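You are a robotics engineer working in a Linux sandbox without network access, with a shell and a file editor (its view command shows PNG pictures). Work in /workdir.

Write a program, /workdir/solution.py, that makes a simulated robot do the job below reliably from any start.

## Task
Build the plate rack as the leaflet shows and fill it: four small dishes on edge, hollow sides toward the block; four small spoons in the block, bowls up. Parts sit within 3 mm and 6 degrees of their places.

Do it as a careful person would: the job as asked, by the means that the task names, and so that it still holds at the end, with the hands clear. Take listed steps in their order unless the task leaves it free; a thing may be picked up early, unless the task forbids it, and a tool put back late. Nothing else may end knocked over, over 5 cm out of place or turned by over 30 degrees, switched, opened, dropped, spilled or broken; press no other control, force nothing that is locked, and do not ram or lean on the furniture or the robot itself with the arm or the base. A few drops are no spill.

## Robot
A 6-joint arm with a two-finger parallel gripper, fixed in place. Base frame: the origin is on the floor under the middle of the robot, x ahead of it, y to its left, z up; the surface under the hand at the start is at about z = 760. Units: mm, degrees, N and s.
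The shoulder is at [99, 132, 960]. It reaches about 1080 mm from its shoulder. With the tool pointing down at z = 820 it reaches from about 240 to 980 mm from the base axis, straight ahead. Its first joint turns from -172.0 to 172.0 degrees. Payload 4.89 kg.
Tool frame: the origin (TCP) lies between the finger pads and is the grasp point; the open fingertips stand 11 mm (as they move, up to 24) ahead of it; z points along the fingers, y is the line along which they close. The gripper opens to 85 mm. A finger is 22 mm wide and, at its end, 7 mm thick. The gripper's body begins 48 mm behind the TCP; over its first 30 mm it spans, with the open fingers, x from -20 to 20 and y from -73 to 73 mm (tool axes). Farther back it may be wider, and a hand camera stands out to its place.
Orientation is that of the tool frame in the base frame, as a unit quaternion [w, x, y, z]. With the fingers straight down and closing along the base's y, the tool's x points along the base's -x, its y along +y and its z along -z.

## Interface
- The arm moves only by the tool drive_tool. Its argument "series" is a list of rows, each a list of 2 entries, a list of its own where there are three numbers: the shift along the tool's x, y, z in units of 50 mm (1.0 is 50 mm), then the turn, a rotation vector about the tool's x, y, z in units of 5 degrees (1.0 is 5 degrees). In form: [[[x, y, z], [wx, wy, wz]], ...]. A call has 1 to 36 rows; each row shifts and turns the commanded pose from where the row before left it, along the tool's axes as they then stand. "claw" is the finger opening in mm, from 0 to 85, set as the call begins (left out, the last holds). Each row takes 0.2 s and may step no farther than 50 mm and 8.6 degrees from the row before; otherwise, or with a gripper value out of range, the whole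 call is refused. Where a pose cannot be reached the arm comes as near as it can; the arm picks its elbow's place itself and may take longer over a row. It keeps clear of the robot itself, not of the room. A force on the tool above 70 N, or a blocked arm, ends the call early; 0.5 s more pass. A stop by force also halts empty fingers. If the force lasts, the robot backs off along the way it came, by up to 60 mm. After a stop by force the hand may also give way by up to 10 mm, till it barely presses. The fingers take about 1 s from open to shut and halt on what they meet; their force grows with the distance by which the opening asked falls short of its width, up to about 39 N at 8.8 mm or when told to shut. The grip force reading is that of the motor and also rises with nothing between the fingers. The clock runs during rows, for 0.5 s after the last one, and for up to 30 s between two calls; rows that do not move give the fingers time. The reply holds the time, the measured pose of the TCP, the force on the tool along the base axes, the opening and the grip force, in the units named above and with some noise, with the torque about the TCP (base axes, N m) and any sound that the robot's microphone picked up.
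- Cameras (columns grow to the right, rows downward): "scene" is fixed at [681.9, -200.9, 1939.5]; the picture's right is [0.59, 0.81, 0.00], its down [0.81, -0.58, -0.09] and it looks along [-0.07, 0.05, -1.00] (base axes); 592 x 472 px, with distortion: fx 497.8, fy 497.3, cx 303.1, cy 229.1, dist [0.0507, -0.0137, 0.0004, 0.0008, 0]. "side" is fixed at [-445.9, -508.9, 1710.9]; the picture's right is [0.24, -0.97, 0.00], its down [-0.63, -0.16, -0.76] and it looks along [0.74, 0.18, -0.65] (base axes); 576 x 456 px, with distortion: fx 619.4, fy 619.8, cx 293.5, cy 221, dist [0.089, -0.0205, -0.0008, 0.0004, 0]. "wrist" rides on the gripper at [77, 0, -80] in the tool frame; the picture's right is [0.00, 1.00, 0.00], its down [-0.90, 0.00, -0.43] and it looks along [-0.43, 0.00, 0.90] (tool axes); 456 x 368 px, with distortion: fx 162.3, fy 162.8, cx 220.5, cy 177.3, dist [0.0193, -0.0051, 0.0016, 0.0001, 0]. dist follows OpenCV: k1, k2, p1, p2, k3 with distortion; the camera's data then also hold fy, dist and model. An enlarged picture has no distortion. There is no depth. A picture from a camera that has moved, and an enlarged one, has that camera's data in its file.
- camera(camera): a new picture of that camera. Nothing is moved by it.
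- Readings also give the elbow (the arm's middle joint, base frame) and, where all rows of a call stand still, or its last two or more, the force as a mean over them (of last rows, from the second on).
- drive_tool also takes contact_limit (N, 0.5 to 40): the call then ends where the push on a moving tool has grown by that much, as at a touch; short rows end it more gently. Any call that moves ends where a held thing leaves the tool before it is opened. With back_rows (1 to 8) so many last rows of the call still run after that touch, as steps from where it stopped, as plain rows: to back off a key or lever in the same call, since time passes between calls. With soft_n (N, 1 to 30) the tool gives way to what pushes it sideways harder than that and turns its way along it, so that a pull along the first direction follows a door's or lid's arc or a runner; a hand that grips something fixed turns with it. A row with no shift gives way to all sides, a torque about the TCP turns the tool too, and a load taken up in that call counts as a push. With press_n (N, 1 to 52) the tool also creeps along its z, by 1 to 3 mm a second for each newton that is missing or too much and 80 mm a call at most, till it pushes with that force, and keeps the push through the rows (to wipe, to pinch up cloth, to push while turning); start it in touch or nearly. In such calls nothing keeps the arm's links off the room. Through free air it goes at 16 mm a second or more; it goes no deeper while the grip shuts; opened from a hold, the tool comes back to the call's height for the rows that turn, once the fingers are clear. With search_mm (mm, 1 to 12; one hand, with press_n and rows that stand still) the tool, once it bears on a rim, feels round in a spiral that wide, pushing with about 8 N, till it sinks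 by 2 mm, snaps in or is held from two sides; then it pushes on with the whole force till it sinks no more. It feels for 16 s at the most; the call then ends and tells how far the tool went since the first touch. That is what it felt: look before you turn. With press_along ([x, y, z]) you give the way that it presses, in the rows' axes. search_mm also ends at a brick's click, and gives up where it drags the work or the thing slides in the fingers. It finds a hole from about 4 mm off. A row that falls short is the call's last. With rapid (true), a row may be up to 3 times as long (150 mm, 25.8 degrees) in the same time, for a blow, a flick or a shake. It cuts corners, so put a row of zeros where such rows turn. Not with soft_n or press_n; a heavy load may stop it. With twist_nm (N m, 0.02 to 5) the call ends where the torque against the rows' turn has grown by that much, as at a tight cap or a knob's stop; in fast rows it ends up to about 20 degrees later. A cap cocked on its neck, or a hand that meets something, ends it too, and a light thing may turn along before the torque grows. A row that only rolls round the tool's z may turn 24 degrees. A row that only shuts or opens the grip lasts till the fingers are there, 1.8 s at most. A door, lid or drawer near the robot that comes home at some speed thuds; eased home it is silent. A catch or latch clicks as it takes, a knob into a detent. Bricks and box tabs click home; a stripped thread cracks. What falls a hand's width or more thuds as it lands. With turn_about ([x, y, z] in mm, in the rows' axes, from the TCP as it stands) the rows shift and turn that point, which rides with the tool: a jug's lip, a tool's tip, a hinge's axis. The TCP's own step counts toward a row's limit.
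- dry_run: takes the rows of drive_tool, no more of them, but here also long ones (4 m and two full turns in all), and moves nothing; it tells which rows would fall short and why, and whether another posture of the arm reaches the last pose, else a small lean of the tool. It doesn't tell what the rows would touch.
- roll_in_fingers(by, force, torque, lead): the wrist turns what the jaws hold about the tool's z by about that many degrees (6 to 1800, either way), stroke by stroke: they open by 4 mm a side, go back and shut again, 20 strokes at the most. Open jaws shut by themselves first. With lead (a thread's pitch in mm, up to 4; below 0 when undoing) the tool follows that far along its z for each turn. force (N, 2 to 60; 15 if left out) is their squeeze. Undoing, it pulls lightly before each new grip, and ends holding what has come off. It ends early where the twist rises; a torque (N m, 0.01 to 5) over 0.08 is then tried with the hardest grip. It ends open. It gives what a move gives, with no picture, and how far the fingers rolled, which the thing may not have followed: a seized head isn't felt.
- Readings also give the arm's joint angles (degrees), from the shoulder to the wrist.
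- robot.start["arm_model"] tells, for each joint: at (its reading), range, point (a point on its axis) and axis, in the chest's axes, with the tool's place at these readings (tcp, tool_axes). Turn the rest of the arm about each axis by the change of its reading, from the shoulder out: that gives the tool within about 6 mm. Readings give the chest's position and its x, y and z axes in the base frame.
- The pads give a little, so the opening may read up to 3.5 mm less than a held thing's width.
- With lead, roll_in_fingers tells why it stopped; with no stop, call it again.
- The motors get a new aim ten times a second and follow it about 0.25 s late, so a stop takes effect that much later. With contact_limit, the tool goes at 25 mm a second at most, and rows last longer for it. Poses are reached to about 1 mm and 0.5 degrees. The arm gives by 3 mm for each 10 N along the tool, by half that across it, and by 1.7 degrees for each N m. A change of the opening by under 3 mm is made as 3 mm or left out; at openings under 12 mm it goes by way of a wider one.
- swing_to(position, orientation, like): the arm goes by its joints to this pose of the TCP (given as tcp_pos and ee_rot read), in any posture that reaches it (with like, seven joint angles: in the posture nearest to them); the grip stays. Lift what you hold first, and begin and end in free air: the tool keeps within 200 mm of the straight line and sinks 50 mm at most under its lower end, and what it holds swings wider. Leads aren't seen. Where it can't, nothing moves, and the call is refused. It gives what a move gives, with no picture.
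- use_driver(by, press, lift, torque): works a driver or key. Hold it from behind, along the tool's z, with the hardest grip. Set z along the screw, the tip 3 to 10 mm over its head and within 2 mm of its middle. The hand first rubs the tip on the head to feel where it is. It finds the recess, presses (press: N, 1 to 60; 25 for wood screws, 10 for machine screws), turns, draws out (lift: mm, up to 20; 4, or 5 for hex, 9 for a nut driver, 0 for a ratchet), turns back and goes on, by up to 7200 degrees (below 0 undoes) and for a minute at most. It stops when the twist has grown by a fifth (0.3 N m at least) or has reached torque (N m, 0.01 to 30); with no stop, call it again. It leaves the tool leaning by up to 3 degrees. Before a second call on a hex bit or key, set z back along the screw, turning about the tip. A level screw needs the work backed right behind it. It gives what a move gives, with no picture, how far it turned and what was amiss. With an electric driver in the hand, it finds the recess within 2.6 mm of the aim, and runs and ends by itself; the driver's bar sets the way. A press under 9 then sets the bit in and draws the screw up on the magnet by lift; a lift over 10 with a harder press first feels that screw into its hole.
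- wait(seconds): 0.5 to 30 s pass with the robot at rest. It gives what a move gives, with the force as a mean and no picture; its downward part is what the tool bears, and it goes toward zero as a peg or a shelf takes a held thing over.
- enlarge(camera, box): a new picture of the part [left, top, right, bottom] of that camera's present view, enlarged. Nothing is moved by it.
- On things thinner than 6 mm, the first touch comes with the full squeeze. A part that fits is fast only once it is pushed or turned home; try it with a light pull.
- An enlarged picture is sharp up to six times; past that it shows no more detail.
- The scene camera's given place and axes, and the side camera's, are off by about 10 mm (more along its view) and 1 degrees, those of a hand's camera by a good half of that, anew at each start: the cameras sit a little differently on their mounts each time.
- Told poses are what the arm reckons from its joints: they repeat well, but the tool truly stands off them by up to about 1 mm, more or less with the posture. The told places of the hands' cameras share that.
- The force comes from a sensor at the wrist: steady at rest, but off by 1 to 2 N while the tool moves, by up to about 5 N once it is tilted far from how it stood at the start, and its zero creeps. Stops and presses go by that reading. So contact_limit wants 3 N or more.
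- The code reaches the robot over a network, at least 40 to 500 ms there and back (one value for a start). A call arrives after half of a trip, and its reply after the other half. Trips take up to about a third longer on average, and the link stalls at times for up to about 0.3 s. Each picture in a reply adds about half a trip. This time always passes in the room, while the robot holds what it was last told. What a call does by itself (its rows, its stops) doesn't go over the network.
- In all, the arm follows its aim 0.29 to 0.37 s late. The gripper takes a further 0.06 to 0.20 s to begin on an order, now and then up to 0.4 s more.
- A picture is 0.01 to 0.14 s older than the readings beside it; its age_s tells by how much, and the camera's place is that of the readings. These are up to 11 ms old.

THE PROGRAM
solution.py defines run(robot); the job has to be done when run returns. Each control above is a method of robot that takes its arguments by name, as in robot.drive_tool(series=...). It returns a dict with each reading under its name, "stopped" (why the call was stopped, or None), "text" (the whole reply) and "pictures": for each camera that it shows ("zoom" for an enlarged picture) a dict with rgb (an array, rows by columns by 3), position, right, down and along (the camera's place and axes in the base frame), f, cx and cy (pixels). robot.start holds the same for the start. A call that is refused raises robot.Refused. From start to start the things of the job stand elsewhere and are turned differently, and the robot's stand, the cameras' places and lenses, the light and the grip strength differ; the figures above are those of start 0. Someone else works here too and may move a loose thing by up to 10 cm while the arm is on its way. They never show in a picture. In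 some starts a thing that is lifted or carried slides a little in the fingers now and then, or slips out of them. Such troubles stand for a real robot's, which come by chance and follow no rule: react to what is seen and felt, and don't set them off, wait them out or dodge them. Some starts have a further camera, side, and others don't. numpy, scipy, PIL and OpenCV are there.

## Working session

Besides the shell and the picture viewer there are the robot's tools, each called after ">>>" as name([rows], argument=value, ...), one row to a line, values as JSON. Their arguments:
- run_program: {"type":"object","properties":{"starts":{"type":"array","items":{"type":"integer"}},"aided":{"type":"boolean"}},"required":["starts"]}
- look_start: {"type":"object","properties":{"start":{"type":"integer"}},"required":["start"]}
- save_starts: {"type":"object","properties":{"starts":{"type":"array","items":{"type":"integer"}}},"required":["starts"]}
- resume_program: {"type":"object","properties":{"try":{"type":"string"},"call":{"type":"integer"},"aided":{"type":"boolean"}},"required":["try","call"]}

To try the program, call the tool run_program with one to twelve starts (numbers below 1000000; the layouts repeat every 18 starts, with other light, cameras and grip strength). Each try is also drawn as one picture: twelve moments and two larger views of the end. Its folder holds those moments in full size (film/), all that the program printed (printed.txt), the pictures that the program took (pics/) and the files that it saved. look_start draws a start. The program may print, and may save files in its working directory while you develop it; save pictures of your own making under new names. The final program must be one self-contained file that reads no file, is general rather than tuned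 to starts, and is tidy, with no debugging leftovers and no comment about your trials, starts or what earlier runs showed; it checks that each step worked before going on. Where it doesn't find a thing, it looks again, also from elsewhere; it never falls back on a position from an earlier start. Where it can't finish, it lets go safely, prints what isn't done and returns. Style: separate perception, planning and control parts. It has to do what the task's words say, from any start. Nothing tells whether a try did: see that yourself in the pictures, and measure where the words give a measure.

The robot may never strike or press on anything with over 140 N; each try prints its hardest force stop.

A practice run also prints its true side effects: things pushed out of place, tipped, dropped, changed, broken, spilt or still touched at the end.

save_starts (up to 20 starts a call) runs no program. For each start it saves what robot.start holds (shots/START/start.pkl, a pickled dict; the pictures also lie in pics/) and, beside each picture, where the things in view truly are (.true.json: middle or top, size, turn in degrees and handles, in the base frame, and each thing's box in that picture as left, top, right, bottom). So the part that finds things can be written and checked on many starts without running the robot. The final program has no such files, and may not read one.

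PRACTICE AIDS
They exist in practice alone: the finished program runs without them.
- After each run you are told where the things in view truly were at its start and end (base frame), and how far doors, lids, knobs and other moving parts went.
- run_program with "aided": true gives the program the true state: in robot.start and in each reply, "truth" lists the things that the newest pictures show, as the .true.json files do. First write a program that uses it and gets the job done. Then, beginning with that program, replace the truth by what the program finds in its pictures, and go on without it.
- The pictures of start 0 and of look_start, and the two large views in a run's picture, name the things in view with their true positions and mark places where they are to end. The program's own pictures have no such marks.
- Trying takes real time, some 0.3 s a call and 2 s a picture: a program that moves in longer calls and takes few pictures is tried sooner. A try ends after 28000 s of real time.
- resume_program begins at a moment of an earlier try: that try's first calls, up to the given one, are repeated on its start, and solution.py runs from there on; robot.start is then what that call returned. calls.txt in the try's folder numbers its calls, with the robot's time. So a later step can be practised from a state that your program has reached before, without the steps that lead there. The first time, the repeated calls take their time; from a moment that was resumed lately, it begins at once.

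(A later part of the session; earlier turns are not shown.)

>>> run_program(starts=[183,184,185,186,187,188,189,190,191,192,193,194])

```text
start 183: the program ran to its end; ended at 1620 s after 964 calls; force stops 0; side effects: none; picture: runs/069_start183/film.png
truly, at the start (base frame, mm): plate rack base middle [544.0, -233.0, 776.0], turned -135.0 degrees; wire divider middle [394.0, -384.0, 833.0], turned -135.0 degrees; wire divider middle [371.0, -407.0, 833.0], turned -135.0 degrees; wire divider middle [348.0, -429.0, 833.0], turned -135.0 degrees; wire divider middle [326.0, -452.0, 833.0], turned -135.0 degrees; wire divider middle [303.0, -475.0, 833.0], turned -135.0 degrees; small steel dish middle [811.0, 118.0, 777.0], turned 46.0 degrees; small steel dish middle [696.0, -1.0, 777.0], turned 46.0 degrees; small steel dish middle [986.0, -35.0, 777.0], turned -113.0 degrees; small steel dish middle [838.0, -145.0, 777.0], turned 53.0 degrees; spoon block middle [342.0, -253.0, 796.0], turned -66.0 degrees; small steel spoon middle [248.0, -464.0, 778.0], turned -135.0 degrees; small steel spoon middle [225.0, -487.0, 778.0], turned -135.0 degrees; small steel spoon middle [202.0, -509.0, 778.0], turned -135.0 degrees; small steel spoon middle [180.0, -532.0, 778.0], turned -135.0 degrees; small blue board middle [279.0, -442.0, 771.0], turned -135.0 degrees
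truly, at the end (base frame, mm): plate rack base middle [545.0, -233.0, 776.0], turned -135.0 degrees; wire divider middle [635.0, -143.0, 831.0], turned -135.0 degrees; wire divider middle [614.0, -165.0, 831.0], turned -135.0 degrees; wire divider middle [593.0, -186.0, 831.0], turned -135.0 degrees; wire divider middle [572.0, -207.0, 831.0], turned -135.0 degrees; wire divider middle [548.0, -230.0, 831.0], turned -135.0 degrees; small steel dish middle [605.0, -173.0, 849.0], turned -43.0 degrees; small steel dish middle [561.0, -214.0, 849.0], turned -41.0 degrees; small steel dish middle [626.0, -152.0, 849.0], turned 137.0 degrees; small steel dish middle [583.0, -193.0, 849.0], turned -37.0 degrees; spoon block middle [480.0, -297.0, 810.0], turned -135.0 degrees; small steel spoon middle [515.0, -331.0, 864.0], turned -135.0 degrees; small steel spoon middle [494.0, -310.0, 864.0], turned -135.0 degrees; small steel spoon middle [471.0, -286.0, 864.0], turned -135.0 degrees; small steel spoon middle [448.0, -265.0, 864.0], turned -135.0 degrees; plate rack leaflet middle [626.0, -413.0, 893.0], turned -135.0 degrees

start 184: the program ran to its end; ended at 4672 s after 3258 calls; force stops 0; side effects: none; picture: runs/069_start184/film.png
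truly, at the start (base frame, mm): plate rack base middle [651.0, -339.0, 776.0], turned -135.0 degrees; wire divider middle [500.0, -490.0, 833.0], turned -135.0 degrees; wire divider middle [477.0, -513.0, 833.0], turned -135.0 degrees; wire divider middle [454.0, -536.0, 833.0], turned -135.0 degrees; wire divider middle [432.0, -558.0, 833.0], turned -135.0 degrees; wire divider middle [409.0, -581.0, 833.0], turned -135.0 degrees; small steel dish middle [926.0, 21.0, 777.0], turned 43.0 degrees; small steel dish middle [804.0, -92.0, 777.0], turned 43.0 degrees; small steel dish middle [1085.0, -74.0, 777.0], turned -145.0 degrees; small steel dish middle [957.0, -231.0, 777.0], turned 52.0 degrees; spoon block middle [491.0, -296.0, 790.0], turned 101.0 degrees; small steel spoon middle [354.0, -570.0, 778.0], turned -135.0 degrees; small steel spoon middle [331.0, -593.0, 778.0], turned -135.0 degrees; small steel spoon middle [308.0, -615.0, 778.0], turned -135.0 degrees; small steel spoon middle [286.0, -638.0, 778.0], turned -135.0 degrees; small blue board middle [385.0, -548.0, 771.0], turned -135.0 degrees
truly, at the end (base frame, mm): plate rack base middle [651.0, -339.0, 776.0], turned -135.0 degrees; wire divider middle [742.0, -250.0, 831.0], turned -135.0 degrees; wire divider middle [721.0, -271.0, 831.0], turned -135.0 degrees; wire divider middle [699.0, -292.0, 831.0], turned -135.0 degrees; wire divider middle [678.0, -313.0, 831.0], turned -135.0 degrees; wire divider middle [655.0, -336.0, 831.0], turned -135.0 degrees; small steel dish middle [711.0, -279.0, 850.0], turned -42.0 degrees; small steel dish middle [667.0, -319.0, 850.0], turned -45.0 degrees; small steel dish middle [733.0, -258.0, 849.0], turned 134.0 degrees; small steel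 dish middle [689.0, -299.0, 849.0], turned -44.0 degrees; spoon block middle [587.0, -403.0, 810.0], turned 44.0 degrees; small steel spoon middle [620.0, -438.0, 864.0], turned -136.0 degrees; small steel spoon middle [600.0, -416.0, 864.0], turned -132.0 degrees; small steel spoon middle [576.0, -392.0, 864.0], turned -135.0 degrees; small steel spoon middle [238.0, -631.0, 767.0], turned 39.0 degrees; large blue board middle [921.0, -96.0, 764.0], turned -137.0 degrees
Spoon: the arm was stopped: stopped in row 8: the held thing left the tool; the commanded pose is now the measured one.
Spoon: the arm was stopped: stopped in row 4: the held thing left the tool; the commanded pose is now the measured one.
Spoon: it does not come up.
Spoon: the arm was stopped: stopped in row 8: the held thing left the tool; the commanded pose is now the measured one.
Spoon: the fingers met something beside it.
Spoon: it is not in the fingers as it should be.
Spoon: it does not come up.
Spoon: it is not in the fingers as it should be.
Spoon: none can be taken.
Spoon: none can be taken.
Spoon: none can be taken.
Spoon: none can be taken.
Spoon: it is not in the fingers as it should be.
Spoon: none can be taken.
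Spoon: none can be taken.
Spoon: it is not in the fingers as it should be.
Spoon: none can be taken.
Spoon: it is not in the fingers as it should be.
Not done, since a spoon could not be set in. Not on the rack: 1 x spoon.

start 185: the program ran to its end; ended at 1703 s after 1108 calls; force stops 0; side effects: none; picture: runs/069_start185/film.png
truly, at the start (base frame, mm): plate rack base middle [644.0, -330.0, 776.0], turned -137.0 degrees; wire divider middle [500.0, -490.0, 833.0], turned -135.0 degrees; wire divider middle [477.0, -513.0, 833.0], turned -135.0 degrees; wire divider middle [454.0, -536.0, 833.0], turned -135.0 degrees; wire divider middle [432.0, -558.0, 833.0], turned -135.0 degrees; wire divider middle [409.0, -581.0, 833.0], turned -135.0 degrees; small steel dish middle [929.0, 10.0, 777.0], turned 46.0 degrees; small steel dish middle [814.0, -109.0, 777.0], turned 46.0 degrees; small steel dish middle [1048.0, -105.0, 777.0], turned 46.0 degrees; small steel dish middle [985.0, -289.0, 776.0], turned -141.0 degrees; spoon block middle [381.0, -416.0, 798.0], turned 162.0 degrees; small steel spoon middle [354.0, -570.0, 778.0], turned -135.0 degrees; small steel spoon middle [331.0, -593.0, 778.0], turned -135.0 degrees; small steel spoon middle [308.0, -615.0, 778.0], turned -135.0 degrees; small steel spoon middle [286.0, -638.0, 778.0], turned -135.0 degrees; large blue board middle [931.0, -107.0, 764.0], turned -134.0 degrees
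truly, at the end (base frame, mm): plate rack base middle [643.0, -329.0, 776.0], turned -138.0 degrees; wire divider middle [738.0, -243.0, 831.0], turned -138.0 degrees; wire divider middle [716.0, -263.0, 831.0], turned -138.0 degrees; wire divider middle [693.0, -283.0, 831.0], turned -138.0 degrees; wire divider middle [671.0, -303.0, 831.0], turned -138.0 degrees; wire divider middle [645.0, -328.0, 831.0], turned -138.0 degrees; small steel dish middle [705.0, -270.0, 849.0], turned -44.0 degrees; small steel dish middle [661.0, -311.0, 849.0], turned -43.0 degrees; small steel dish middle [727.0, -249.0, 850.0], turned -47.0 degrees; small steel dish middle [683.0, -290.0, 850.0], turned 134.0 degrees; spoon block middle [577.0, -390.0, 810.0], turned -137.0 degrees; small steel spoon middle [610.0, -425.0, 864.0], turned -138.0 degrees; small steel spoon middle [588.0, -404.0, 864.0], turned -137.0 degrees; small steel spoon middle [570.0, -381.0, 864.0], turned -137.0 degrees; small steel spoon middle [549.0, -360.0, 864.0], turned -137.0 degrees; plate rack leaflet middle [732.0, -520.0, 893.0], turned -135.0 degrees
Dish: the arm was stopped: stopped in row 14: the held thing left the tool; the commanded pose is now the measured one.

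start 186: the program ran to its end; ended at 1367 s after 986 calls; force stops 0; side effects: none; picture: runs/069_start186/film.png
truly, at the start (base frame, mm): plate rack base middle [509.0, -269.0, 776.0], turned -135.0 degrees; wire divider middle [358.0, -420.0, 833.0], turned -135.0 degrees; wire divider middle [336.0, -442.0, 833.0], turned -135.0 degrees; wire divider middle [313.0, -465.0, 833.0], turned -135.0 degrees; wire divider middle [290.0, -487.0, 833.0], turned -135.0 degrees; wire divider middle [268.0, -510.0, 833.0], turned -135.0 degrees; small steel dish middle [765.0, 74.0, 777.0], turned 45.0 degrees; small steel dish middle [648.0, -44.0, 777.0], turned 45.0 degrees; small steel dish middle [938.0, -47.0, 777.0], turned 80.0 degrees; small steel dish middle [798.0, -208.0, 777.0], turned -124.0 degrees; spoon block middle [344.0, -240.0, 790.0], turned 110.0 degrees; small steel spoon middle [212.0, -499.0, 778.0], turned -135.0 degrees; small steel spoon middle [190.0, -522.0, 778.0], turned -135.0 degrees; small steel spoon middle [167.0, -545.0, 778.0], turned -135.0 degrees; small steel spoon middle [144.0, -567.0, 778.0], turned -135.0 degrees; lid middle [173.0, -817.0, 997.0], turned 45.0 degrees
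truly, at the end (base frame, mm): plate rack base middle [509.0, -269.0, 776.0], turned -135.0 degrees; wire divider middle [600.0, -179.0, 831.0], turned -135.0 degrees; wire divider middle [579.0, -200.0, 831.0], turned -135.0 degrees; wire divider middle [558.0, -221.0, 831.0], turned -135.0 degrees; wire divider middle [536.0, -242.0, 831.0], turned -135.0 degrees; wire divider middle [513.0, -265.0, 831.0], turned -136.0 degrees; small steel dish middle [570.0, -208.0, 849.0], turned -43.0 degrees; small steel dish middle [527.0, -251.0, 849.0], turned -46.0 degrees; small steel dish middle [590.0, -185.0, 850.0], turned -42.0 degrees; small steel dish middle [548.0, -230.0, 849.0], turned 144.0 degrees; spoon block middle [445.0, -332.0, 810.0], turned 45.0 degrees; small steel spoon middle [479.0, -367.0, 864.0], turned -135.0 degrees; small steel spoon middle [458.0, -345.0, 864.0], turned -135.0 degrees; small steel spoon middle [433.0, -321.0, 864.0], turned -135.0 degrees; small steel spoon middle [415.0, -302.0, 864.0], turned -135.0 degrees; plate rack leaflet middle [590.0, -449.0, 893.0], turned -135.0 degrees

start 187: the program ran to its end; ended at 1607 s after 967 calls; force stops 0; side effects: none; picture: runs/069_start187/film.png
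truly, at the start (base frame, mm): plate rack base middle [580.0, -269.0, 776.0], turned -135.0 degrees; wire divider middle [429.0, -420.0, 833.0], turned -135.0 degrees; wire divider middle [406.0, -442.0, 833.0], turned -135.0 degrees; wire divider middle [384.0, -465.0, 833.0], turned -135.0 degrees; wire divider middle [361.0, -487.0, 833.0], turned -135.0 degrees; wire divider middle [338.0, -510.0, 833.0], turned -135.0 degrees; small steel dish middle [852.0, 81.0, 777.0], turned 40.0 degrees; small steel dish middle [724.0, -25.0, 777.0], turned 40.0 degrees; small steel dish middle [1025.0, -77.0, 777.0], turned -34.0 degrees; small steel dish middle [831.0, -152.0, 777.0], turned 40.0 degrees; spoon block middle [315.0, -332.0, 798.0], turned -64.0 degrees; small steel spoon middle [283.0, -499.0, 778.0], turned -135.0 degrees; small steel spoon middle [260.0, -522.0, 778.0], turned -135.0 degrees; small steel spoon middle [238.0, -545.0, 778.0], turned -135.0 degrees; small steel spoon middle [215.0, -567.0, 778.0], turned -135.0 degrees; small blue board middle [315.0, -477.0, 771.0], turned -135.0 degrees
truly, at the end (base frame, mm): plate rack base middle [580.0, -271.0, 776.0], turned -136.0 degrees; wire divider middle [673.0, -182.0, 831.0], turned -136.0 degrees; wire divider middle [651.0, -203.0, 831.0], turned -136.0 degrees; wire divider middle [629.0, -224.0, 831.0], turned -136.0 degrees; wire divider middle [608.0, -244.0, 831.0], turned -136.0 degrees; wire divider middle [584.0, -268.0, 831.0], turned -136.0 degrees; small steel dish middle [644.0, -213.0, 849.0], turned -43.0 degrees; small steel dish middle [622.0, -234.0, 849.0], turned -43.0 degrees; small steel dish middle [664.0, -191.0, 849.0], turned -71.0 degrees; small steel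 dish middle [597.0, -252.0, 849.0], turned -37.0 degrees; spoon block middle [515.0, -333.0, 810.0], turned 44.0 degrees; small steel spoon middle [549.0, -368.0, 864.0], turned -136.0 degrees; small steel spoon middle [527.0, -346.0, 864.0], turned -136.0 degrees; small steel spoon middle [507.0, -324.0, 864.0], turned -136.0 degrees; small steel spoon middle [486.0, -304.0, 864.0], turned -136.0 degrees; plate rack leaflet middle [661.0, -449.0, 893.0], turned -135.0 degrees

start 188: the program ran to its end; ended at 2172 s after 1398 calls; force stops 0; side effects: none; picture: runs/069_start188/film.png
truly, at the start (base frame, mm): plate rack base middle [615.0, -163.0, 776.0], turned -135.0 degrees; wire divider middle [464.0, -313.0, 833.0], turned -135.0 degrees; wire divider middle [442.0, -336.0, 833.0], turned -135.0 degrees; wire divider middle [419.0, -359.0, 833.0], turned -135.0 degrees; wire divider middle [396.0, -381.0, 833.0], turned -135.0 degrees; wire divider middle [374.0, -404.0, 833.0], turned -135.0 degrees; small steel dish middle [880.0, 183.0, 777.0], turned 45.0 degrees; small steel dish middle [762.0, 67.0, 777.0], turned 45.0 degrees; small steel dish middle [1053.0, 85.0, 777.0], turned 61.0 degrees; small steel dish middle [878.0, -51.0, 777.0], turned 45.0 degrees; spoon block middle [463.0, -136.0, 790.0], turned -38.0 degrees; small steel spoon middle [318.0, -393.0, 778.0], turned -135.0 degrees; small steel spoon middle [296.0, -416.0, 778.0], turned -135.0 degrees; small steel spoon middle [273.0, -438.0, 778.0], turned -135.0 degrees; small steel spoon middle [250.0, -461.0, 778.0], turned -135.0 degrees; plate rack leaflet middle [718.0, -324.0, 893.0], turned -135.0 degrees
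truly, at the end (base frame, mm): plate rack base middle [617.0, -160.0, 776.0], turned -136.0 degrees; wire divider middle [709.0, -71.0, 831.0], turned -136.0 degrees; wire divider middle [687.0, -92.0, 831.0], turned -136.0 degrees; wire divider middle [666.0, -113.0, 831.0], turned -136.0 degrees; wire divider middle [644.0, -134.0, 831.0], turned -136.0 degrees; wire divider middle [618.0, -158.0, 831.0], turned -136.0 degrees; small steel dish middle [678.0, -100.0, 849.0], turned -44.0 degrees; small steel dish middle [634.0, -140.0, 849.0], turned -42.0 degrees; small steel dish middle [700.0, -79.0, 850.0], turned -45.0 degrees; small steel dish middle [657.0, -121.0, 849.0], turned -44.0 degrees; spoon block middle [552.0, -223.0, 810.0], turned -136.0 degrees; small steel spoon middle [587.0, -257.0, 864.0], turned -136.0 degrees; small steel spoon middle [565.0, -236.0, 864.0], turned -136.0 degrees; small steel spoon middle [543.0, -213.0, 864.0], turned -136.0 degrees; small steel spoon middle [523.0, -192.0, 864.0], turned -136.0 degrees; plate rack leaflet middle [718.0, -324.0, 893.0], turned -135.0 degrees
Divider: it has left the fingers.
Block: it is no longer where it was seen.
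Block: the arm was stopped: stopped in row 14: the held thing left the tool; the commanded pose is now the measured one.

start 189: the program ran to its end; ended at 1920 s after 1320 calls; force stops 0; side effects: none; picture: runs/069_start189/film.png
truly, at the start (base frame, mm): plate rack base middle [686.0, -304.0, 776.0], turned -135.0 degrees; wire divider middle [535.0, -455.0, 833.0], turned -135.0 degrees; wire divider middle [512.0, -478.0, 833.0], turned -135.0 degrees; wire divider middle [490.0, -500.0, 833.0], turned -135.0 degrees; wire divider middle [467.0, -523.0, 833.0], turned -135.0 degrees; wire divider middle [444.0, -545.0, 833.0], turned -135.0 degrees; small steel dish middle [912.0, 56.0, 777.0], turned 50.0 degrees; small steel dish middle [806.0, -71.0, 777.0], turned 50.0 degrees; small steel dish middle [1120.0, -12.0, 776.0], turned 9.0 degrees; small steel dish middle [933.0, -178.0, 777.0], turned 50.0 degrees; spoon block middle [622.0, -162.0, 790.0], turned 96.0 degrees; small steel spoon middle [389.0, -535.0, 778.0], turned -135.0 degrees; small steel spoon middle [366.0, -557.0, 778.0], turned -135.0 degrees; small steel spoon middle [344.0, -580.0, 778.0], turned -135.0 degrees; small steel spoon middle [321.0, -603.0, 778.0], turned -135.0 degrees
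truly, at the end (base frame, mm): plate rack base middle [687.0, -305.0, 776.0], turned -135.0 degrees; wire divider middle [778.0, -216.0, 831.0], turned -135.0 degrees; wire divider middle [757.0, -237.0, 831.0], turned -135.0 degrees; wire divider middle [735.0, -258.0, 831.0], turned -135.0 degrees; wire divider middle [714.0, -279.0, 831.0], turned -135.0 degrees; wire divider middle [688.0, -304.0, 831.0], turned -135.0 degrees; small steel dish middle [748.0, -245.0, 849.0], turned -41.0 degrees; small steel dish middle [705.0, -287.0, 849.0], turned -45.0 degrees; small steel dish middle [771.0, -226.0, 849.0], turned -53.0 degrees; small steel dish middle [728.0, -268.0, 850.0], turned -46.0 degrees; spoon block middle [622.0, -368.0, 810.0], turned 45.0 degrees; small steel spoon middle [656.0, -401.0, 864.0], turned -135.0 degrees; small steel spoon middle [634.0, -381.0, 864.0], turned -135.0 degrees; small steel spoon middle [614.0, -360.0, 864.0], turned -135.0 degrees; small steel spoon middle [590.0, -335.0, 864.0], turned -135.0 degrees; plate rack leaflet middle [767.0, -484.0, 893.0], turned -135.0 degrees
Dish: it is not seen to sit well in the fingers.
Dish: it is not seen to sit well in the fingers.

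start 190: the program ran to its end; ended at 1605 s after 1095 calls; force stops 0; side effects: none; picture: runs/069_start190/film.png
truly, at the start (base frame, mm): plate rack base middle [509.0, -269.0, 776.0], turned -135.0 degrees; wire divider middle [358.0, -420.0, 833.0], turned -135.0 degrees; wire divider middle [336.0, -442.0, 833.0], turned -135.0 degrees; wire divider middle [313.0, -465.0, 833.0], turned -135.0 degrees; wire divider middle [290.0, -487.0, 833.0], turned -135.0 degrees; wire divider middle [268.0, -510.0, 833.0], turned -135.0 degrees; small steel dish middle [794.0, 83.0, 777.0], turned 39.0 degrees; small steel dish middle [665.0, -22.0, 777.0], turned 39.0 degrees; small steel dish middle [924.0, -37.0, 777.0], turned -50.0 degrees; small steel dish middle [770.0, -150.0, 777.0], turned 39.0 degrees; spoon block middle [365.0, -207.0, 790.0], turned 169.0 degrees; small steel spoon middle [212.0, -499.0, 778.0], turned -135.0 degrees; small steel spoon middle [189.0, -522.0, 778.0], turned -135.0 degrees; small steel spoon middle [167.0, -545.0, 778.0], turned -135.0 degrees; small steel spoon middle [144.0, -567.0, 778.0], turned -135.0 degrees; small blue board middle [244.0, -477.0, 771.0], turned -135.0 degrees
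truly, at the end (base frame, mm): plate rack base middle [509.0, -269.0, 776.0], turned -135.0 degrees; wire divider middle [600.0, -178.0, 831.0], turned -135.0 degrees; wire divider middle [578.0, -200.0, 831.0], turned -135.0 degrees; wire divider middle [557.0, -221.0, 831.0], turned -135.0 degrees; wire divider middle [536.0, -242.0, 831.0], turned -135.0 degrees; wire divider middle [510.0, -267.0, 831.0], turned -135.0 degrees; small steel dish middle [569.0, -207.0, 849.0], turned -43.0 degrees; small steel dish middle [550.0, -231.0, 849.0], turned -42.0 degrees; small steel dish middle [593.0, -188.0, 850.0], turned -51.0 degrees; small steel dish middle [526.0, -251.0, 849.0], turned -42.0 degrees; spoon block middle [445.0, -332.0, 810.0], turned -135.0 degrees; small steel spoon middle [479.0, -368.0, 864.0], turned -135.0 degrees; small steel spoon middle [457.0, -346.0, 864.0], turned -135.0 degrees; small steel spoon middle [434.0, -321.0, 864.0], turned -135.0 degrees; small steel spoon middle [413.0, -299.0, 864.0], turned -135.0 degrees; plate rack leaflet middle [590.0, -449.0, 893.0], turned -135.0 degrees
Block: it is no longer where it was seen.
Dish: it is not seen to sit well in the fingers.

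start 191: the program ran to its end; ended at 1750 s after 1112 calls; force stops 0; side effects: none; picture: runs/069_start191/film.png
truly, at the start (base frame, mm): plate rack base middle [613.0, -225.0, 776.0], turned -136.0 degrees; wire divider middle [464.0, -384.0, 833.0], turned -135.0 degrees; wire divider middle [442.0, -407.0, 833.0], turned -135.0 degrees; wire divider middle [419.0, -430.0, 833.0], turned -135.0 degrees; wire divider middle [396.0, -452.0, 833.0], turned -135.0 degrees; wire divider middle [374.0, -475.0, 833.0], turned -135.0 degrees; small steel dish middle [876.0, 109.0, 777.0], turned 46.0 degrees; small steel dish middle [762.0, -11.0, 777.0], turned 46.0 degrees; small steel dish middle [1046.0, 17.0, 777.0], turned 62.0 degrees; small steel dish middle [923.0, -149.0, 777.0], turned 174.0 degrees; spoon block middle [404.0, -267.0, 797.0], turned 132.0 degrees; small steel spoon middle [318.0, -464.0, 778.0], turned -135.0 degrees; small steel spoon middle [296.0, -487.0, 778.0], turned -135.0 degrees; small steel spoon middle [273.0, -509.0, 778.0], turned -135.0 degrees; small steel spoon middle [250.0, -532.0, 778.0], turned -135.0 degrees; small blue board middle [350.0, -442.0, 771.0], turned -135.0 degrees
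truly, at the end (base frame, mm): plate rack base middle [614.0, -224.0, 776.0], turned -136.0 degrees; wire divider middle [707.0, -136.0, 831.0], turned -136.0 degrees; wire divider middle [685.0, -157.0, 831.0], turned -136.0 degrees; wire divider middle [663.0, -178.0, 831.0], turned -136.0 degrees; wire divider middle [642.0, -198.0, 831.0], turned -136.0 degrees; wire divider middle [618.0, -221.0, 831.0], turned -136.0 degrees; small steel dish middle [675.0, -164.0, 849.0], turned -39.0 degrees; small steel dish middle [632.0, -206.0, 849.0], turned -42.0 degrees; small steel dish middle [697.0, -144.0, 850.0], turned -45.0 degrees; small steel dish middle [654.0, -185.0, 850.0], turned 135.0 degrees; spoon block middle [549.0, -287.0, 810.0], turned -136.0 degrees; small steel spoon middle [579.0, -319.0, 864.0], turned -136.0 degrees; small steel spoon middle [561.0, -301.0, 864.0], turned -136.0 degrees; small steel spoon middle [540.0, -277.0, 864.0], turned -136.0 degrees; small steel spoon middle [517.0, -253.0, 864.0], turned -136.0 degrees; plate rack leaflet middle [696.0, -414.0, 893.0], turned -135.0 degrees
Dish: it is no longer where it was seen.

start 192: the program ran to its end; ended at 1708 s after 1031 calls; force stops 0; side effects: none; picture: runs/069_start192/film.png
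truly, at the start (base frame, mm): plate rack base middle [452.0, -272.0, 776.0], turned -130.0 degrees; wire divider middle [323.0, -455.0, 833.0], turned -135.0 degrees; wire divider middle [300.0, -478.0, 833.0], turned -135.0 degrees; wire divider middle [278.0, -500.0, 833.0], turned -135.0 degrees; wire divider middle [255.0, -523.0, 833.0], turned -135.0 degrees; wire divider middle [232.0, -545.0, 833.0], turned -135.0 degrees; small steel dish middle [767.0, 39.0, 777.0], turned 44.0 degrees; small steel dish middle [647.0, -76.0, 777.0], turned 44.0 degrees; small steel dish middle [890.0, -91.0, 777.0], turned 44.0 degrees; small steel dish middle [762.0, -195.0, 777.0], turned 44.0 degrees; spoon block middle [216.0, -383.0, 798.0], turned -36.0 degrees; small steel spoon middle [177.0, -535.0, 778.0], turned -135.0 degrees; small steel spoon middle [154.0, -557.0, 778.0], turned -135.0 degrees; small steel spoon middle [132.0, -580.0, 778.0], turned -135.0 degrees; small steel spoon middle [109.0, -603.0, 778.0], turned -135.0 degrees; plate rack leaflet middle [574.0, -472.0, 893.0], turned -135.0 degrees
truly, at the end (base frame, mm): plate rack base middle [452.0, -272.0, 776.0], turned -131.0 degrees; wire divider middle [535.0, -175.0, 831.0], turned -131.0 degrees; wire divider middle [516.0, -198.0, 831.0], turned -131.0 degrees; wire divider middle [496.0, -220.0, 831.0], turned -131.0 degrees; wire divider middle [477.0, -243.0, 831.0], turned -131.0 degrees; wire divider middle [455.0, -268.0, 831.0], turned -131.0 degrees; small steel dish middle [507.0, -207.0, 849.0], turned -38.0 degrees; small steel dish middle [466.0, -251.0, 849.0], turned -36.0 degrees; small steel dish middle [526.0, -183.0, 850.0], turned -37.0 degrees; small steel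 dish middle [489.0, -230.0, 849.0], turned -40.0 degrees; spoon block middle [393.0, -340.0, 810.0], turned 49.0 degrees; small steel spoon middle [429.0, -373.0, 864.0], turned -131.0 degrees; small steel spoon middle [408.0, -352.0, 864.0], turned -131.0 degrees; small steel spoon middle [382.0, -330.0, 864.0], turned -131.0 degrees; small steel spoon middle [359.0, -312.0, 864.0], turned -130.0 degrees; plate rack leaflet middle [574.0, -472.0, 893.0], turned -135.0 degrees

start 193: the program ran to its end; ended at 1798 s after 1208 calls; force stops 0; side effects: none; picture: runs/069_start193/film.png
truly, at the start (base frame, mm): plate rack base middle [638.0, -245.0, 776.0], turned -140.0 degrees; wire divider middle [500.0, -420.0, 833.0], turned -135.0 degrees; wire divider middle [477.0, -442.0, 833.0], turned -135.0 degrees; wire divider middle [454.0, -465.0, 833.0], turned -135.0 degrees; wire divider middle [432.0, -487.0, 833.0], turned -135.0 degrees; wire divider middle [409.0, -510.0, 833.0], turned -135.0 degrees; small steel dish middle [935.0, 93.0, 777.0], turned 39.0 degrees; small steel dish middle [806.0, -12.0, 777.0], turned 39.0 degrees; small steel dish middle [1101.0, -13.0, 777.0], turned -35.0 degrees; small steel dish middle [911.0, -140.0, 777.0], turned 39.0 degrees; spoon block middle [357.0, -366.0, 798.0], turned -90.0 degrees; small steel spoon middle [354.0, -499.0, 778.0], turned -135.0 degrees; small steel spoon middle [331.0, -522.0, 778.0], turned -135.0 degrees; small steel spoon middle [308.0, -545.0, 778.0], turned -135.0 degrees; small steel spoon middle [286.0, -567.0, 778.0], turned -135.0 degrees
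truly, at the end (base frame, mm): plate rack base middle [640.0, -243.0, 776.0], turned -140.0 degrees; wire divider middle [738.0, -161.0, 831.0], turned -140.0 degrees; wire divider middle [716.0, -181.0, 831.0], turned -140.0 degrees; wire divider middle [693.0, -200.0, 831.0], turned -140.0 degrees; wire divider middle [669.0, -219.0, 831.0], turned -140.0 degrees; wire divider middle [644.0, -240.0, 831.0], turned -140.0 degrees; small steel dish middle [704.0, -186.0, 850.0], turned -46.0 degrees; small steel dish middle [659.0, -225.0, 849.0], turned -51.0 degrees; small steel dish middle [729.0, -169.0, 849.0], turned -73.0 degrees; small steel dish middle [683.0, -208.0, 849.0], turned -49.0 degrees; spoon block middle [572.0, -301.0, 810.0], turned -140.0 degrees; small steel spoon middle [602.0, -337.0, 864.0], turned -140.0 degrees; small steel spoon middle [584.0, -314.0, 864.0], turned -139.0 degrees; small steel spoon middle [562.0, -288.0, 864.0], turned -140.0 degrees; small steel spoon middle [544.0, -269.0, 864.0], turned -140.0 degrees; plate rack leaflet middle [732.0, -449.0, 893.0], turned -135.0 degrees
Divider: it does not come up.

start 194: the program ran to its end; ended at 1379 s after 955 calls; force stops 0; side effects: none; picture: runs/069_start194/film.png
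truly, at the start (base frame, mm): plate rack base middle [571.0, -263.0, 776.0], turned -138.0 degrees; wire divider middle [429.0, -420.0, 833.0], turned -135.0 degrees; wire divider middle [406.0, -442.0, 833.0], turned -135.0 degrees; wire divider middle [384.0, -465.0, 833.0], turned -135.0 degrees; wire divider middle [361.0, -487.0, 833.0], turned -135.0 degrees; wire divider middle [338.0, -510.0, 833.0], turned -135.0 degrees; small steel dish middle [825.0, 89.0, 777.0], turned 49.0 degrees; small steel dish middle [717.0, -37.0, 777.0], turned 49.0 degrees; small steel dish middle [1008.0, 22.0, 777.0], turned -136.0 degrees; small steel dish middle [843.0, -145.0, 777.0], turned 49.0 degrees; spoon block middle [332.0, -323.0, 798.0], turned -40.0 degrees; small steel spoon middle [283.0, -499.0, 778.0], turned -135.0 degrees; small steel spoon middle [260.0, -522.0, 778.0], turned -135.0 degrees; small steel spoon middle [238.0, -545.0, 778.0], turned -135.0 degrees; small steel spoon middle [215.0, -567.0, 778.0], turned -135.0 degrees; small blue board middle [315.0, -477.0, 771.0], turned -135.0 degrees
truly, at the end (base frame, mm): plate rack base middle [571.0, -264.0, 776.0], turned -139.0 degrees; wire divider middle [668.0, -180.0, 831.0], turned -139.0 degrees; wire divider middle [645.0, -199.0, 831.0], turned -139.0 degrees; wire divider middle [623.0, -219.0, 831.0], turned -139.0 degrees; wire divider middle [600.0, -239.0, 831.0], turned -139.0 degrees; wire divider middle [573.0, -263.0, 831.0], turned -139.0 degrees; small steel dish middle [635.0, -207.0, 849.0], turned -44.0 degrees; small steel dish middle [591.0, -248.0, 849.0], turned -49.0 degrees; small steel dish middle [658.0, -187.0, 850.0], turned 131.0 degrees; small steel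 dish middle [614.0, -228.0, 849.0], turned -39.0 degrees; spoon block middle [504.0, -323.0, 810.0], turned 42.0 degrees; small steel spoon middle [536.0, -359.0, 864.0], turned -138.0 degrees; small steel spoon middle [513.0, -334.0, 864.0], turned -138.0 degrees; small steel spoon middle [495.0, -314.0, 864.0], turned -138.0 degrees; small steel spoon middle [476.0, -292.0, 864.0], turned -138.0 degrees; plate rack leaflet middle [661.0, -449.0, 893.0], turned -135.0 degrees
```

```bash
cd /workdir; ls runs/069_start184 | head; ls runs/069_start184/pics | wc -l; grep -n "left the tool" runs/069_start184/calls.txt | cut -c1-260; sed -n 1,3p runs/069_start184/calls.txt | cut -c1-300; cat dev/resume.py; cat dev/mk.sh; cat dev/d.sh
```

```text
calls.txt
film
film.png
pics
printed.txt
solution.py
1368
1 0.1 s camera
2 1.6 s drive_tool
3 1.8 s camera
"""dev/resume.py RUN checkpoint [experiment.py]: builds solution.py for resume_program"""
import pickle,sys,base64,zlib,os
c=pickle.load(open(f'/workdir/runs/{sys.argv[1]}/checkpoints.pkl','rb'))[int(sys.argv[2])]
open('/tmp/resume.py','w').write((open(sys.argv[3]).read() if len(sys.argv)>3 else '')+'\nRESUME=%r\n'%base64.b64encode(zlib.compress(pickle.dumps(c))))
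os.system('/workdir/dev/mk.sh /tmp/resume.py'); print('call',c['call'],c['what'],'clock',c['clock'])
os.system(f"grep -E '^ *({c['call']-1}|{c['call']}|{c['call']+1})\\b' /workdir/runs/{sys.argv[1]}/calls.txt | cut -c1-90")
#!/bin/bash
# dev/mk.sh experiment.py : all of src, hooks, then the experiment's run()
cd /workdir
(cat src/[0-9]*.py dev/hooks.py; cat $1) > solution.py && python3 -c "import solution"
d () 
{ 
    grep -v "dry run\|no route overlook" runs/$1/debug.txt | awk -v a=$2 -v b=$3 '{t=substr($1,2)+0} t>=a&&t<=b' | cut -c1-${4:-200}
}
```

View /workdir/runs/069_start184/film.png

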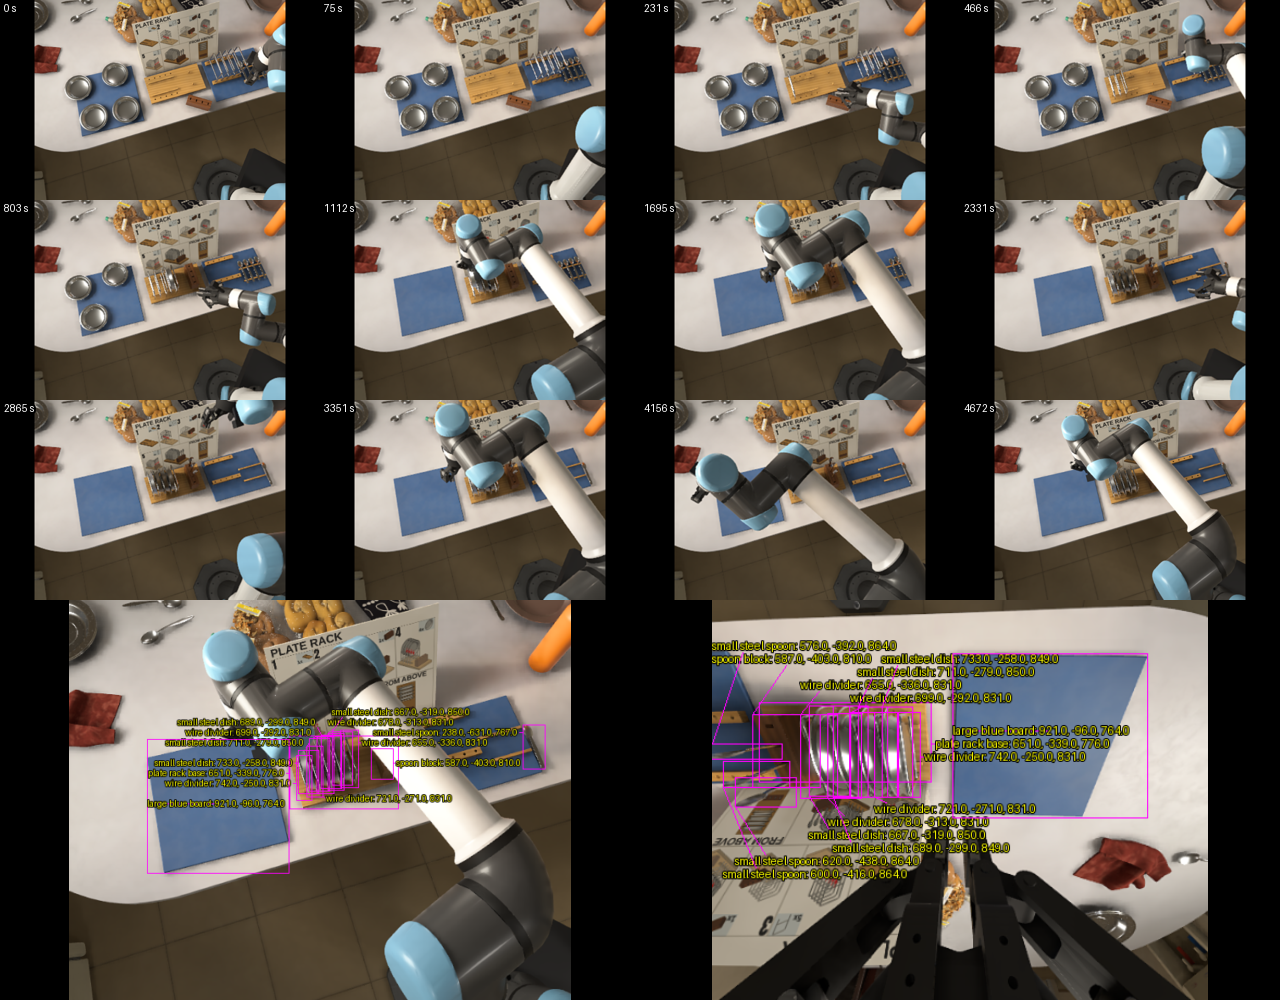

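```bash
cd /workdir; sed -n 175,510p src/30_planning.py
```

```text
        """Poses that look down on the target at a slant, from about that direction."""
        for slant, aside, spin in itertools.product((45, 35, 25), (0, 12, -12), (0, 180, 60, -60, 120, -120)):
            way = heading(azimuth + aside)
            attitude = turn(np.cross(UP, way), slant) @ frame([0, 0, 0], -UP, -way) @ turn(UP, spin)
            tool = view_pose(mount, target, distance, attitude)
            if self.clearance(tool, extras) > 22:
                yield tool

    def circuit(self, mount, target, distance, extras):
        """Poses that see the target from all round, with the hand turned in different ways and looking past it."""
        for index, (spin, glance) in enumerate(((-80, 20), (0, -20), (0, 20), (80, 20), (150, -20))):
            upright = frame([0, 0, 0], -UP, -level(target)) @ turn(UP, spin)
            for tilt, aside in itertools.product((25, 12), (0, 40, -40, 80, -80, 120, -120)):
                attitude = turn(heading(bearing(target) + 144 * index + aside), tilt) @ upright
                tool = view_pose(mount, target, distance, attitude) @ turn_at(mount[:3, 3], EX, glance)
                if self.clearance(tool, extras) > 22:
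                    yield tool
                    break


def view_pose(mount, target, distance, attitude):
    """The tool's pose that shows the target clear of the fingers, along the attitude's z."""
    axes = (attitude @ turn(EY, 6))[:3, :3]
    return pose(axes, target - distance * attitude[:3, 2] - axes @ mount[:3, 3])


class Bench:
    """What is known of the table: the base with the parts on it, the leaflet, and the loose things."""

    def __init__(self):
        self.table, self.front, self.base, self.leaflet = TABLE, shift(0, -2000, TABLE), None, None
        self.built, self.loose, self.row = [], [], [-350, 350]
        self.vacated, self.phantoms, self.failed_grasps = [], [], []

    def free_places(self, kind=None):
        return [place for place in PLACES if kind in (None, place.kind) and place not in self.built]

    def next_place(self):
        """The leaflet's order; spoons go in from the robot's side, so the farthest slot comes first."""
        places = self.free_places(self.free_places()[0].kind)
        return max(places, key=lambda place: np.linalg.norm((self.base @ place.pose)[:2, 3]) * (place.kind is SPOON))

    def inset(self, points):
        """How far the points lie behind the table's front edge."""
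        return apply(inverse(self.front), points)[..., 1]

    def rack(self):
        return [Thing(BASE, self.base)] + [Thing(place.kind, self.base @ place.pose) for place in self.built]

    def doubts(self, thing):
        """How often a near look showed no such thing there."""
        return sum(map(thing.overlaps, self.phantoms))

    def failures(self, tool):
        """How often a grasp with the tool about there came to nothing."""
        gaps = (apart(tool, other) for other in self.failed_grasps)
        return sum(distance < 25 and angle < 8 for distance, angle in gaps)

    def troubles(self, thing):
        """How often it was sought or grasped in vain; three grasps count as one look."""
        return self.doubts(thing) + sum(apart(tool, thing.pose)[0] < 85 for tool in self.failed_grasps) // 3

    def lacks(self, kind):
        return sum(thing.kind is kind and not self.doubts(thing) for thing in self.loose) < len(self.free_places(kind))

    def known(self):
        return self.rack() + [Thing(LEAFLET, self.leaflet)] + self.loose

    def leans(self, thing):
        """Tells whether it is a fallen divider that stands with its top bar close to that of a standing one."""
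        others = [other for other in self.loose if not other.fallen] + self.rack()
        near = any(other.kind is DIVIDER and apart(other.pose, thing.pose)[0] < 20 for other in others)
        return thing.lie is LEANING or thing.lie is FALLEN[DIVIDER] and thing.pose[2, 2] > 0.85 and near

    def admit(self, things):
        """Takes up those of the things, which are of one kind, that are likeliest to be real and meant for the rack."""
        for thing in sorted(things, key=lambda thing: thing.lie.least - thing.quality + 0.2 * self.doubts(thing)):
            aside, behind, _ = apply(inverse(self.leaflet), thing.points.mean(0))
            wanted = sum(other.kind is thing.kind for other in self.loose) <= len(self.free_places(thing.kind))
            if wanted and thing.quality > thing.lie.least and behind < 250 and not thing.clashes(self.known()):
                self.loose.append(thing)
                self.row.append(aside)

    def things(self, *without):
        """The solids of all that stands up from the table."""
        if self.leaflet is None:
            return [Solid(shift(0, 0, self.table), (3000, 3000, LEAFLET_HEIGHT + 10))]
        return self.outskirts() + bulk_of(thing for thing in self.known() if thing not in without)

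    def outskirts(self):
        """The table behind the leaflet and beyond the ends of the row of parts counts as cluttered."""
        return [Solid(self.leaflet @ shift(x, y, 0), (500, 500, LEAFLET_HEIGHT))
                for x, y in ((min(self.row) - 650, 470), (max(self.row) + 615, 470), (0, 790))]

    def sockets(self):
        """The solids of the strips in which the dividers stood."""
        return [SOCKETS._replace(pose=thing.pose @ SOCKETS.pose) for thing in self.vacated if thing.kind is DIVIDER]

    def solids(self, *without):
        boards = Solid(self.front @ shift(0, 3000, BOARD - 100), (3000, 3000, 100))
        return [boards] + self.sockets() + self.things(*without)


class Grasp(NamedTuple):
    """The tool's pose on a thing, the thing's pose in the tool once it is lifted, and what speaks against it."""
    tool: np.ndarray
    held: np.ndarray
    opening: float
    cost: float
    slack: float = 3    # how far short of that pose the hand may be stopped
    nips: tuple = ()    # the openings through which strong fingers shut while it begins to rise
    rough: bool = False  # whether it is left to chance how the thing sits in the fingers


def firm_grasp(tool, *details):
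    return Grasp(tool, inverse(tool), *details)


def on_bar(spot, lean, pitch, way, depth):
    attitude = turn(EX, lean) @ frame([0, 0, 0], -UP, way) @ turn(EY, pitch)
    return shift(spot) @ attitude @ shift(0, 0, depth - fingertip(0))


def shallow_grasps(where):
    """With the very fingertips on the top bar of a leaning divider, so as to leave out the bar close under it."""
    for lean, way in itertools.product((24, -24), (EX, -EX)):
        yield firm_grasp(on_bar([0, 0, 0], lean, 0, way, 6.5), 16, 0, 1.5)


def divider_grasps(where):
    """On the top bar, leaning so that the camera sees the legs; one that lies flat is pinched from above."""
    for side, way in itertools.product((1, -1), (EX, -EX)):
        for pitch in (0, 20, -20):
            yield firm_grasp(on_bar([0, 0, 0], 24 * side, pitch, way, 18), 20, abs(pitch) / 3)
        for x, lean in itertools.product((0, 28, -28), (35, 45, 55, 65, 75)):
            yield firm_grasp(on_bar([x, 0, 0], lean * side, 0, way, 16), 16, lean / 5 + abs(x) / 7, 9)
        for x, z, lean in itertools.product((0, 28, -28), (0, -CROSSBAR), range(50, 131, 10)):
            tool = on_bar([x, 0, z], lean * side, 0, way, 8)
            slant = angle_between((where @ tool)[:3, 2], -UP)
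            if slant < 25:
                yield firm_grasp(tool, 16, (8 if z else 45) + slant / 2 + abs(x) / 7, 6.3)


def divider_rests(bench):
    """Flat on the base's free half, with the top bar jutting out over an edge, where a finger can get under it."""
    return [frame([*bar, WIRE], outward, np.cross(outward, UP))
            for bar, outward in (((80, 100), EY), ((80, -100), -EY), ((186, 0), EX))]


def block_rests(bench):
    """Beside the base, away from its free half, and well on the table."""
    rests = [shift(x, y, BLOCK_HEIGHT - BASE_HEIGHT) for x in (-110, -70, 270) for y in (-140, 140)]
    return [rest for rest in rests if bench.inset((bench.base @ rest)[:3, 3]) > 30]


def spoon_rests(bench):
    """Where spoons were laid out."""
    return [inverse(bench.base) @ thing.pose for thing in bench.vacated if thing.kind is SPOON]


def block_grasps(where):
    for pitch, offset, way in itertools.product((0, 20, -20), (0, 25, -25), (EX, -EX)):
        tool = frame([offset, 0, -4], -UP, way) @ turn(EY, pitch)
        yield firm_grasp(tool, 58, abs(pitch) / 4 + abs(offset) / 4)


def dish_grasps(where, opening=16):
    """On the brim, which turns flat to the pads; where the dish lies flat, one finger reaches low under it."""
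    tilts, lowest = ((110,), 85) if Thing(DISH, where).overturned else ((48, 70, 90), 62)
    for tilt, direction, side in itertools.product(tilts, range(0, 360, 12), (1, -1)):
        sin, cos, outward = np.sin(np.radians(tilt)), np.cos(np.radians(tilt)), heading(direction)
        along, across = -(sin * outward + cos * UP), cos * outward - sin * UP
        middle, depth = ((RIM + BRIM) * cos + 1.5 * sin) / 2, (90 - tilt) / 8.5 - BRIM * sin - 0.5
        tool = frame(middle * across + (depth - fingertip(opening)) * along, along, side * np.cross(across, along))
        held = frame([0, -side, fingertip(2) + BRIM + 0.5], -side * EY, -UP)
        slant = angle_between((where @ tool)[:3, 2], -UP)
        if slant < lowest:
            cost = abs(tilt - angle_between(where[:3, 2], UP) - 48) / 4 - 20 * (where[2, :3] @ outward)
            yield Grasp(tool, held, opening, cost, 3.5, (7.5, 4.4) if tilt < 60 else ())


def spoon_grasps(where, opening=19):
    """On the edges of the handle, leaning over the bowl; else a pinch from above, however it is rolled."""
    def on_handle(x, tilt, way):
        along = rotation(EY * tilt) @ -UP
        corner = FINGER_WIDTH / 2 * abs(along[0])
        height = min(1, corner - 5)
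        return frame([x, 0, height] - fingertip(opening) * along, along, way), (height - corner - 1.5) / along[2]

    for twin, tilt in itertools.product(SPOON.twins, (50, 55, 45, 60)):
        if abs(where[2, 1]) < 0.4 and (where @ twin)[2, 2] > -0.2:
            tool, slack = on_handle(-19, tilt, UP)
            yield firm_grasp(twin @ tool, opening, abs(tilt - 50) / 2, slack)
    unrolled = turn(EX, np.degrees(np.arctan2(-where[2, 1], where[2, 2])))
    for x, tilt, way in itertools.product((-19, -48, 8), (0, 25, -25), (EX, -EX)):
        tool, slack = on_handle(x, tilt, way)
        cost = 8 + abs(tilt) / 4 + abs(x + 10) / 8
        yield Grasp(unrolled @ tool, inverse(tool), opening, cost, slack + 5 * abs(where[2, 1]), rough=True)


class Handling(NamedTuple):
    """How a kind of part is taken and set down."""
    grasps: Callable
    width: tuple        # the least and greatest opening at which the fingers hold it
    play: tuple         # how far it may sit off in the fingers: shifts and turns in its own axes
    way_in: tuple       # steps from clear of the rack to just over its seat: along the base, and up
    push: float         # the force with which it may be pushed in
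    search: float       # how far round the hand may feel for its seat
    short: float        # how far above its place the hand has to stop
    slack: float        # how much higher still it may be let go
    release: float      # the opening that lets it go
    lift: float = 35    # how far it is raised before it is carried
    tries: tuple = ((0, 0),) * 4    # offsets along and across the base; a wide one only feels how low the part hangs
    rests: Callable = lambda bench: []  # gives poses, in the base's axes, in which it can lie to be taken anew


OVER = 4    # how far over the mouth of its seat a part is brought before it is felt down
LEAD = 2    # how far ahead of its place a dish is set down, since it leans back when it is let go
HANDLING = {
    DIVIDER: Handling(divider_grasps, width=(4, 6.7), play=(2, 0.4, 1, 2, 1, 0.2),
                      way_in=((0, 32), (0, HOLE_DEPTH + OVER)),
                      push=8, search=2.5, short=-3, slack=6, release=14, rests=divider_rests,
                      tries=((0, 0), (9, 0), (0, 0), (0, 0), (0, 0))),
    BLOCK: Handling(block_grasps, width=(37.5, 42), play=(2, 0.3, 2, 0.3, 2, 0.2),
                    way_in=((0, 30), (0, DOWEL_HEIGHT + OVER)),
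                    push=8, search=2.5, short=-3, slack=4.5, release=60, rests=block_rests),
    DISH: Handling(dish_grasps, width=(1.2, 3.5), play=(0, 0, 0.3, 0.5, 0.5, 2),
                   way_in=((-6.7, 135), (-6.7, 106.5), (3.8, 106), (3.3 - LEAD, 14), (0, 12)),
                   push=8, search=0, short=-4, slack=16, release=12.5, lift=95, tries=((LEAD, 0),) * 4),
    SPOON: Handling(spoon_grasps, width=(8.5, 12.5), play=(2, 0.3, 0.3, 0.5, 2, 0.5),
                    way_in=((0, 70), (0, SLOT_DEPTH + OVER)),
                    push=4, search=0, short=4, slack=16, release=19, rests=spoon_rests,
                    tries=((0, 0), (-1, 0), (1, 0), (0, -1.5), (0, 1.5), (-1.8, 0), (1.8, 0), (0, -3), (0, 3)))}


class Plan(NamedTuple):
    """A grasp, the motions that raise the thing, and its goal in the base's axes: its place, or else a rest."""
    merit: float
    grasp: Grasp
    way_up: list
    goal: np.ndarray
    direct: bool


def way_up(kind, where, direct):
    """A lying divider would turn in the fingers, so on the way to its place it is first tipped up on its legs."""
    slant, motions = angle_between(where[:3, 2], UP), [np.eye(4)]
    if kind is DIVIDER and direct and slant > 30:
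        motions = [shift(0, 0, 3) @ turn_at(apply(where, -LEG * UP), np.cross(where[:3, 2], UP), degrees)
                   for degrees in np.linspace(0, slant - 25, 6)[1:]]
    return motions + [shift(0, 0, 25) @ motions[-1]]


class GraspPlanner:
    """Finds the ways to take one loose thing, as if some others were gone."""

    def __init__(self, kinematics, bench, thing, *gone):
        self.kinematics, self.bench, self.thing, self.kind = kinematics, bench, thing, thing.kind
        self.planner, self.others = Planner(kinematics, bench.solids(thing, *gone)), bench.things(thing, *gone)

    def room_to_take(self, where, grasp, motions):
        tool, clearance = where @ grasp.tool, self.planner.clearance
        shallow = tool @ shift(0, 0, -grasp.slack)
        ground = min(self.bench.table + BOARD, self.kind.lowest(where))
        tips = apply(shallow, finger_corners(grasp.opening))
        if np.any((tips[:, 2] < ground - 1) & (self.bench.inset(tips) > -12)):
            return -np.inf
        jaws = np.r_[fingers(grasp.opening), fingers(grasp.opening) * [1, 0, 1, 1]]
        return min(clearance(tool) + 8, clearance(tool @ shift(0, 0, -40)),
                   clearance(shift(0, 0, 105) @ motions[-1] @ tool),
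                   *(clearance(motion @ tool) + 8 for motion in motions[2:-1:2]),
                   2 * distances(moved_balls(shallow, jaws), self.others).min() + 16)

    def room_to_set(self, tool, grasp):
        clearance = self.planner.clearance
        return min(clearance(shift(0, 0, 20) @ tool, fingers(grasp.opening)) + 10, clearance(tool) + 8,
                   clearance(tool @ shift(0, 0, -30)) + 25, clearance(shift(0, 0, 130) @ tool))

    def between(self, where, goals, direct):
        """The plans that bring the thing from a pose to one of the goals, each with its cost; the best first."""
        plans, motions = [], way_up(self.kind, where, direct)
        leans = where is self.thing.pose and self.bench.leans(self.thing)
        for grasp in (shallow_grasps if leans else HANDLING[self.kind].grasps)(where) if goals else []:
            if direct and grasp.rough:
                continue
            taking, room = where @ grasp.tool, self.room_to_take(where, grasp, motions)
            failures = self.bench.failures(taking) + 0.6 * self.bench.failures(taking @ turn(UP, 180))
            for (cost, goal), twin in itertools.product(goals if room > 4 else [], self.kind.twins):
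                setting = self.bench.base @ goal @ twin @ inverse(grasp.held)
                least = min(room, self.room_to_set(setting, grasp), 28)
                if least > 4:
                    first, last = (self.kinematics.posture(tool).angles[1:] for tool in (taking, setting))
                    effort = np.abs(last - first).sum() / 50 + (abs(first[2]) + abs(last[2])) / 100
                    merit = least - effort - cost - grasp.cost - 12 * failures
                    plans.append(Plan(merit, grasp, motions, goal @ twin, direct))
        return sorted(plans, key=lambda plan: -plan.merit)

    def gap(self, goal, solids):
        return distances(moved_balls(self.bench.base @ goal, self.kind.balls), solids).min()

    def free_rests(self):
        rests = HANDLING[self.kind].rests(self.bench)
        return [rest for rest in rests if self.gap(shift(0, 0, 5) @ rest, self.others) > 3]

    def plans(self, place):
        """The plans for a place; a thing that no good grasp takes there goes to a rest from which one does."""
        base, loose = self.bench.base, bulk_of(thing for thing in self.bench.loose if thing is not self.thing)
        goals, rests = [(0, place.pose)] if self.gap(place.pose, loose) > 0 else [], self.free_rests()
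        plans = self.between(self.thing.pose, goals, True)
        rested = any(apart(base @ rest, self.thing.pose)[0] < 12 for rest in rests)
        if plans and plans[0].merit > (-25 if rested else -5):
            return plans
        onward = [(15 - plan.merit, rest) for rest in rests for plan in self.between(base @ rest, goals, True)[:1]]
        plans += self.between(self.thing.pose, sorted(onward, key=lambda entry: entry[0])[:4], False)
        return sorted(plans, key=lambda plan: -plan.merit)

    def drags(self, opening):
        """Ways to draw an overturned dish along the table and out over its front edge, well aside from the robot.

        Each is the tool's pose on the dish's floor, and the motions from there.  It has to come free early on.
        """
        front, where, solids = self.bench.front, self.thing.pose, self.others + self.bench.sockets()
        (x, y, _), (robot, _, _) = apply(inverse(front), [where[:3, 3], self.kinematics.foot])
        top, bulk = frame(apply(where, -DISH_HEIGHT * UP), -UP, front[:3, 1]), moved_balls(where, DISH.balls)
        for goal in sorted(range(-400, 401, 25), key=lambda goal: abs(goal - x)):
            along = shift((goal - x) * front[:3, 0])
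            motions = lines([np.eye(4), along, shift((RIM / 2 - y) * front[:3, 1]) @ along], 6, 1)
            free = all(distances(moved_balls(motion, bulk), solids).min() > 0 for motion in motions[10:])
            for spin in (0, 180, 90, -90) if free and abs(goal - robot) > 300 else ():
                tool = top @ turn(UP, spin) @ shift(0, 0, -fingertip(opening))
                if all(self.planner.clearance(motion @ tool) > 4 for motion in motions[::3]):
                    yield tool, motions

    def asides(self):
        """The plans that only get the thing out of the way."""
        return self.between(self.thing.pose, [(0, rest) for rest in self.free_rests()], False)
```

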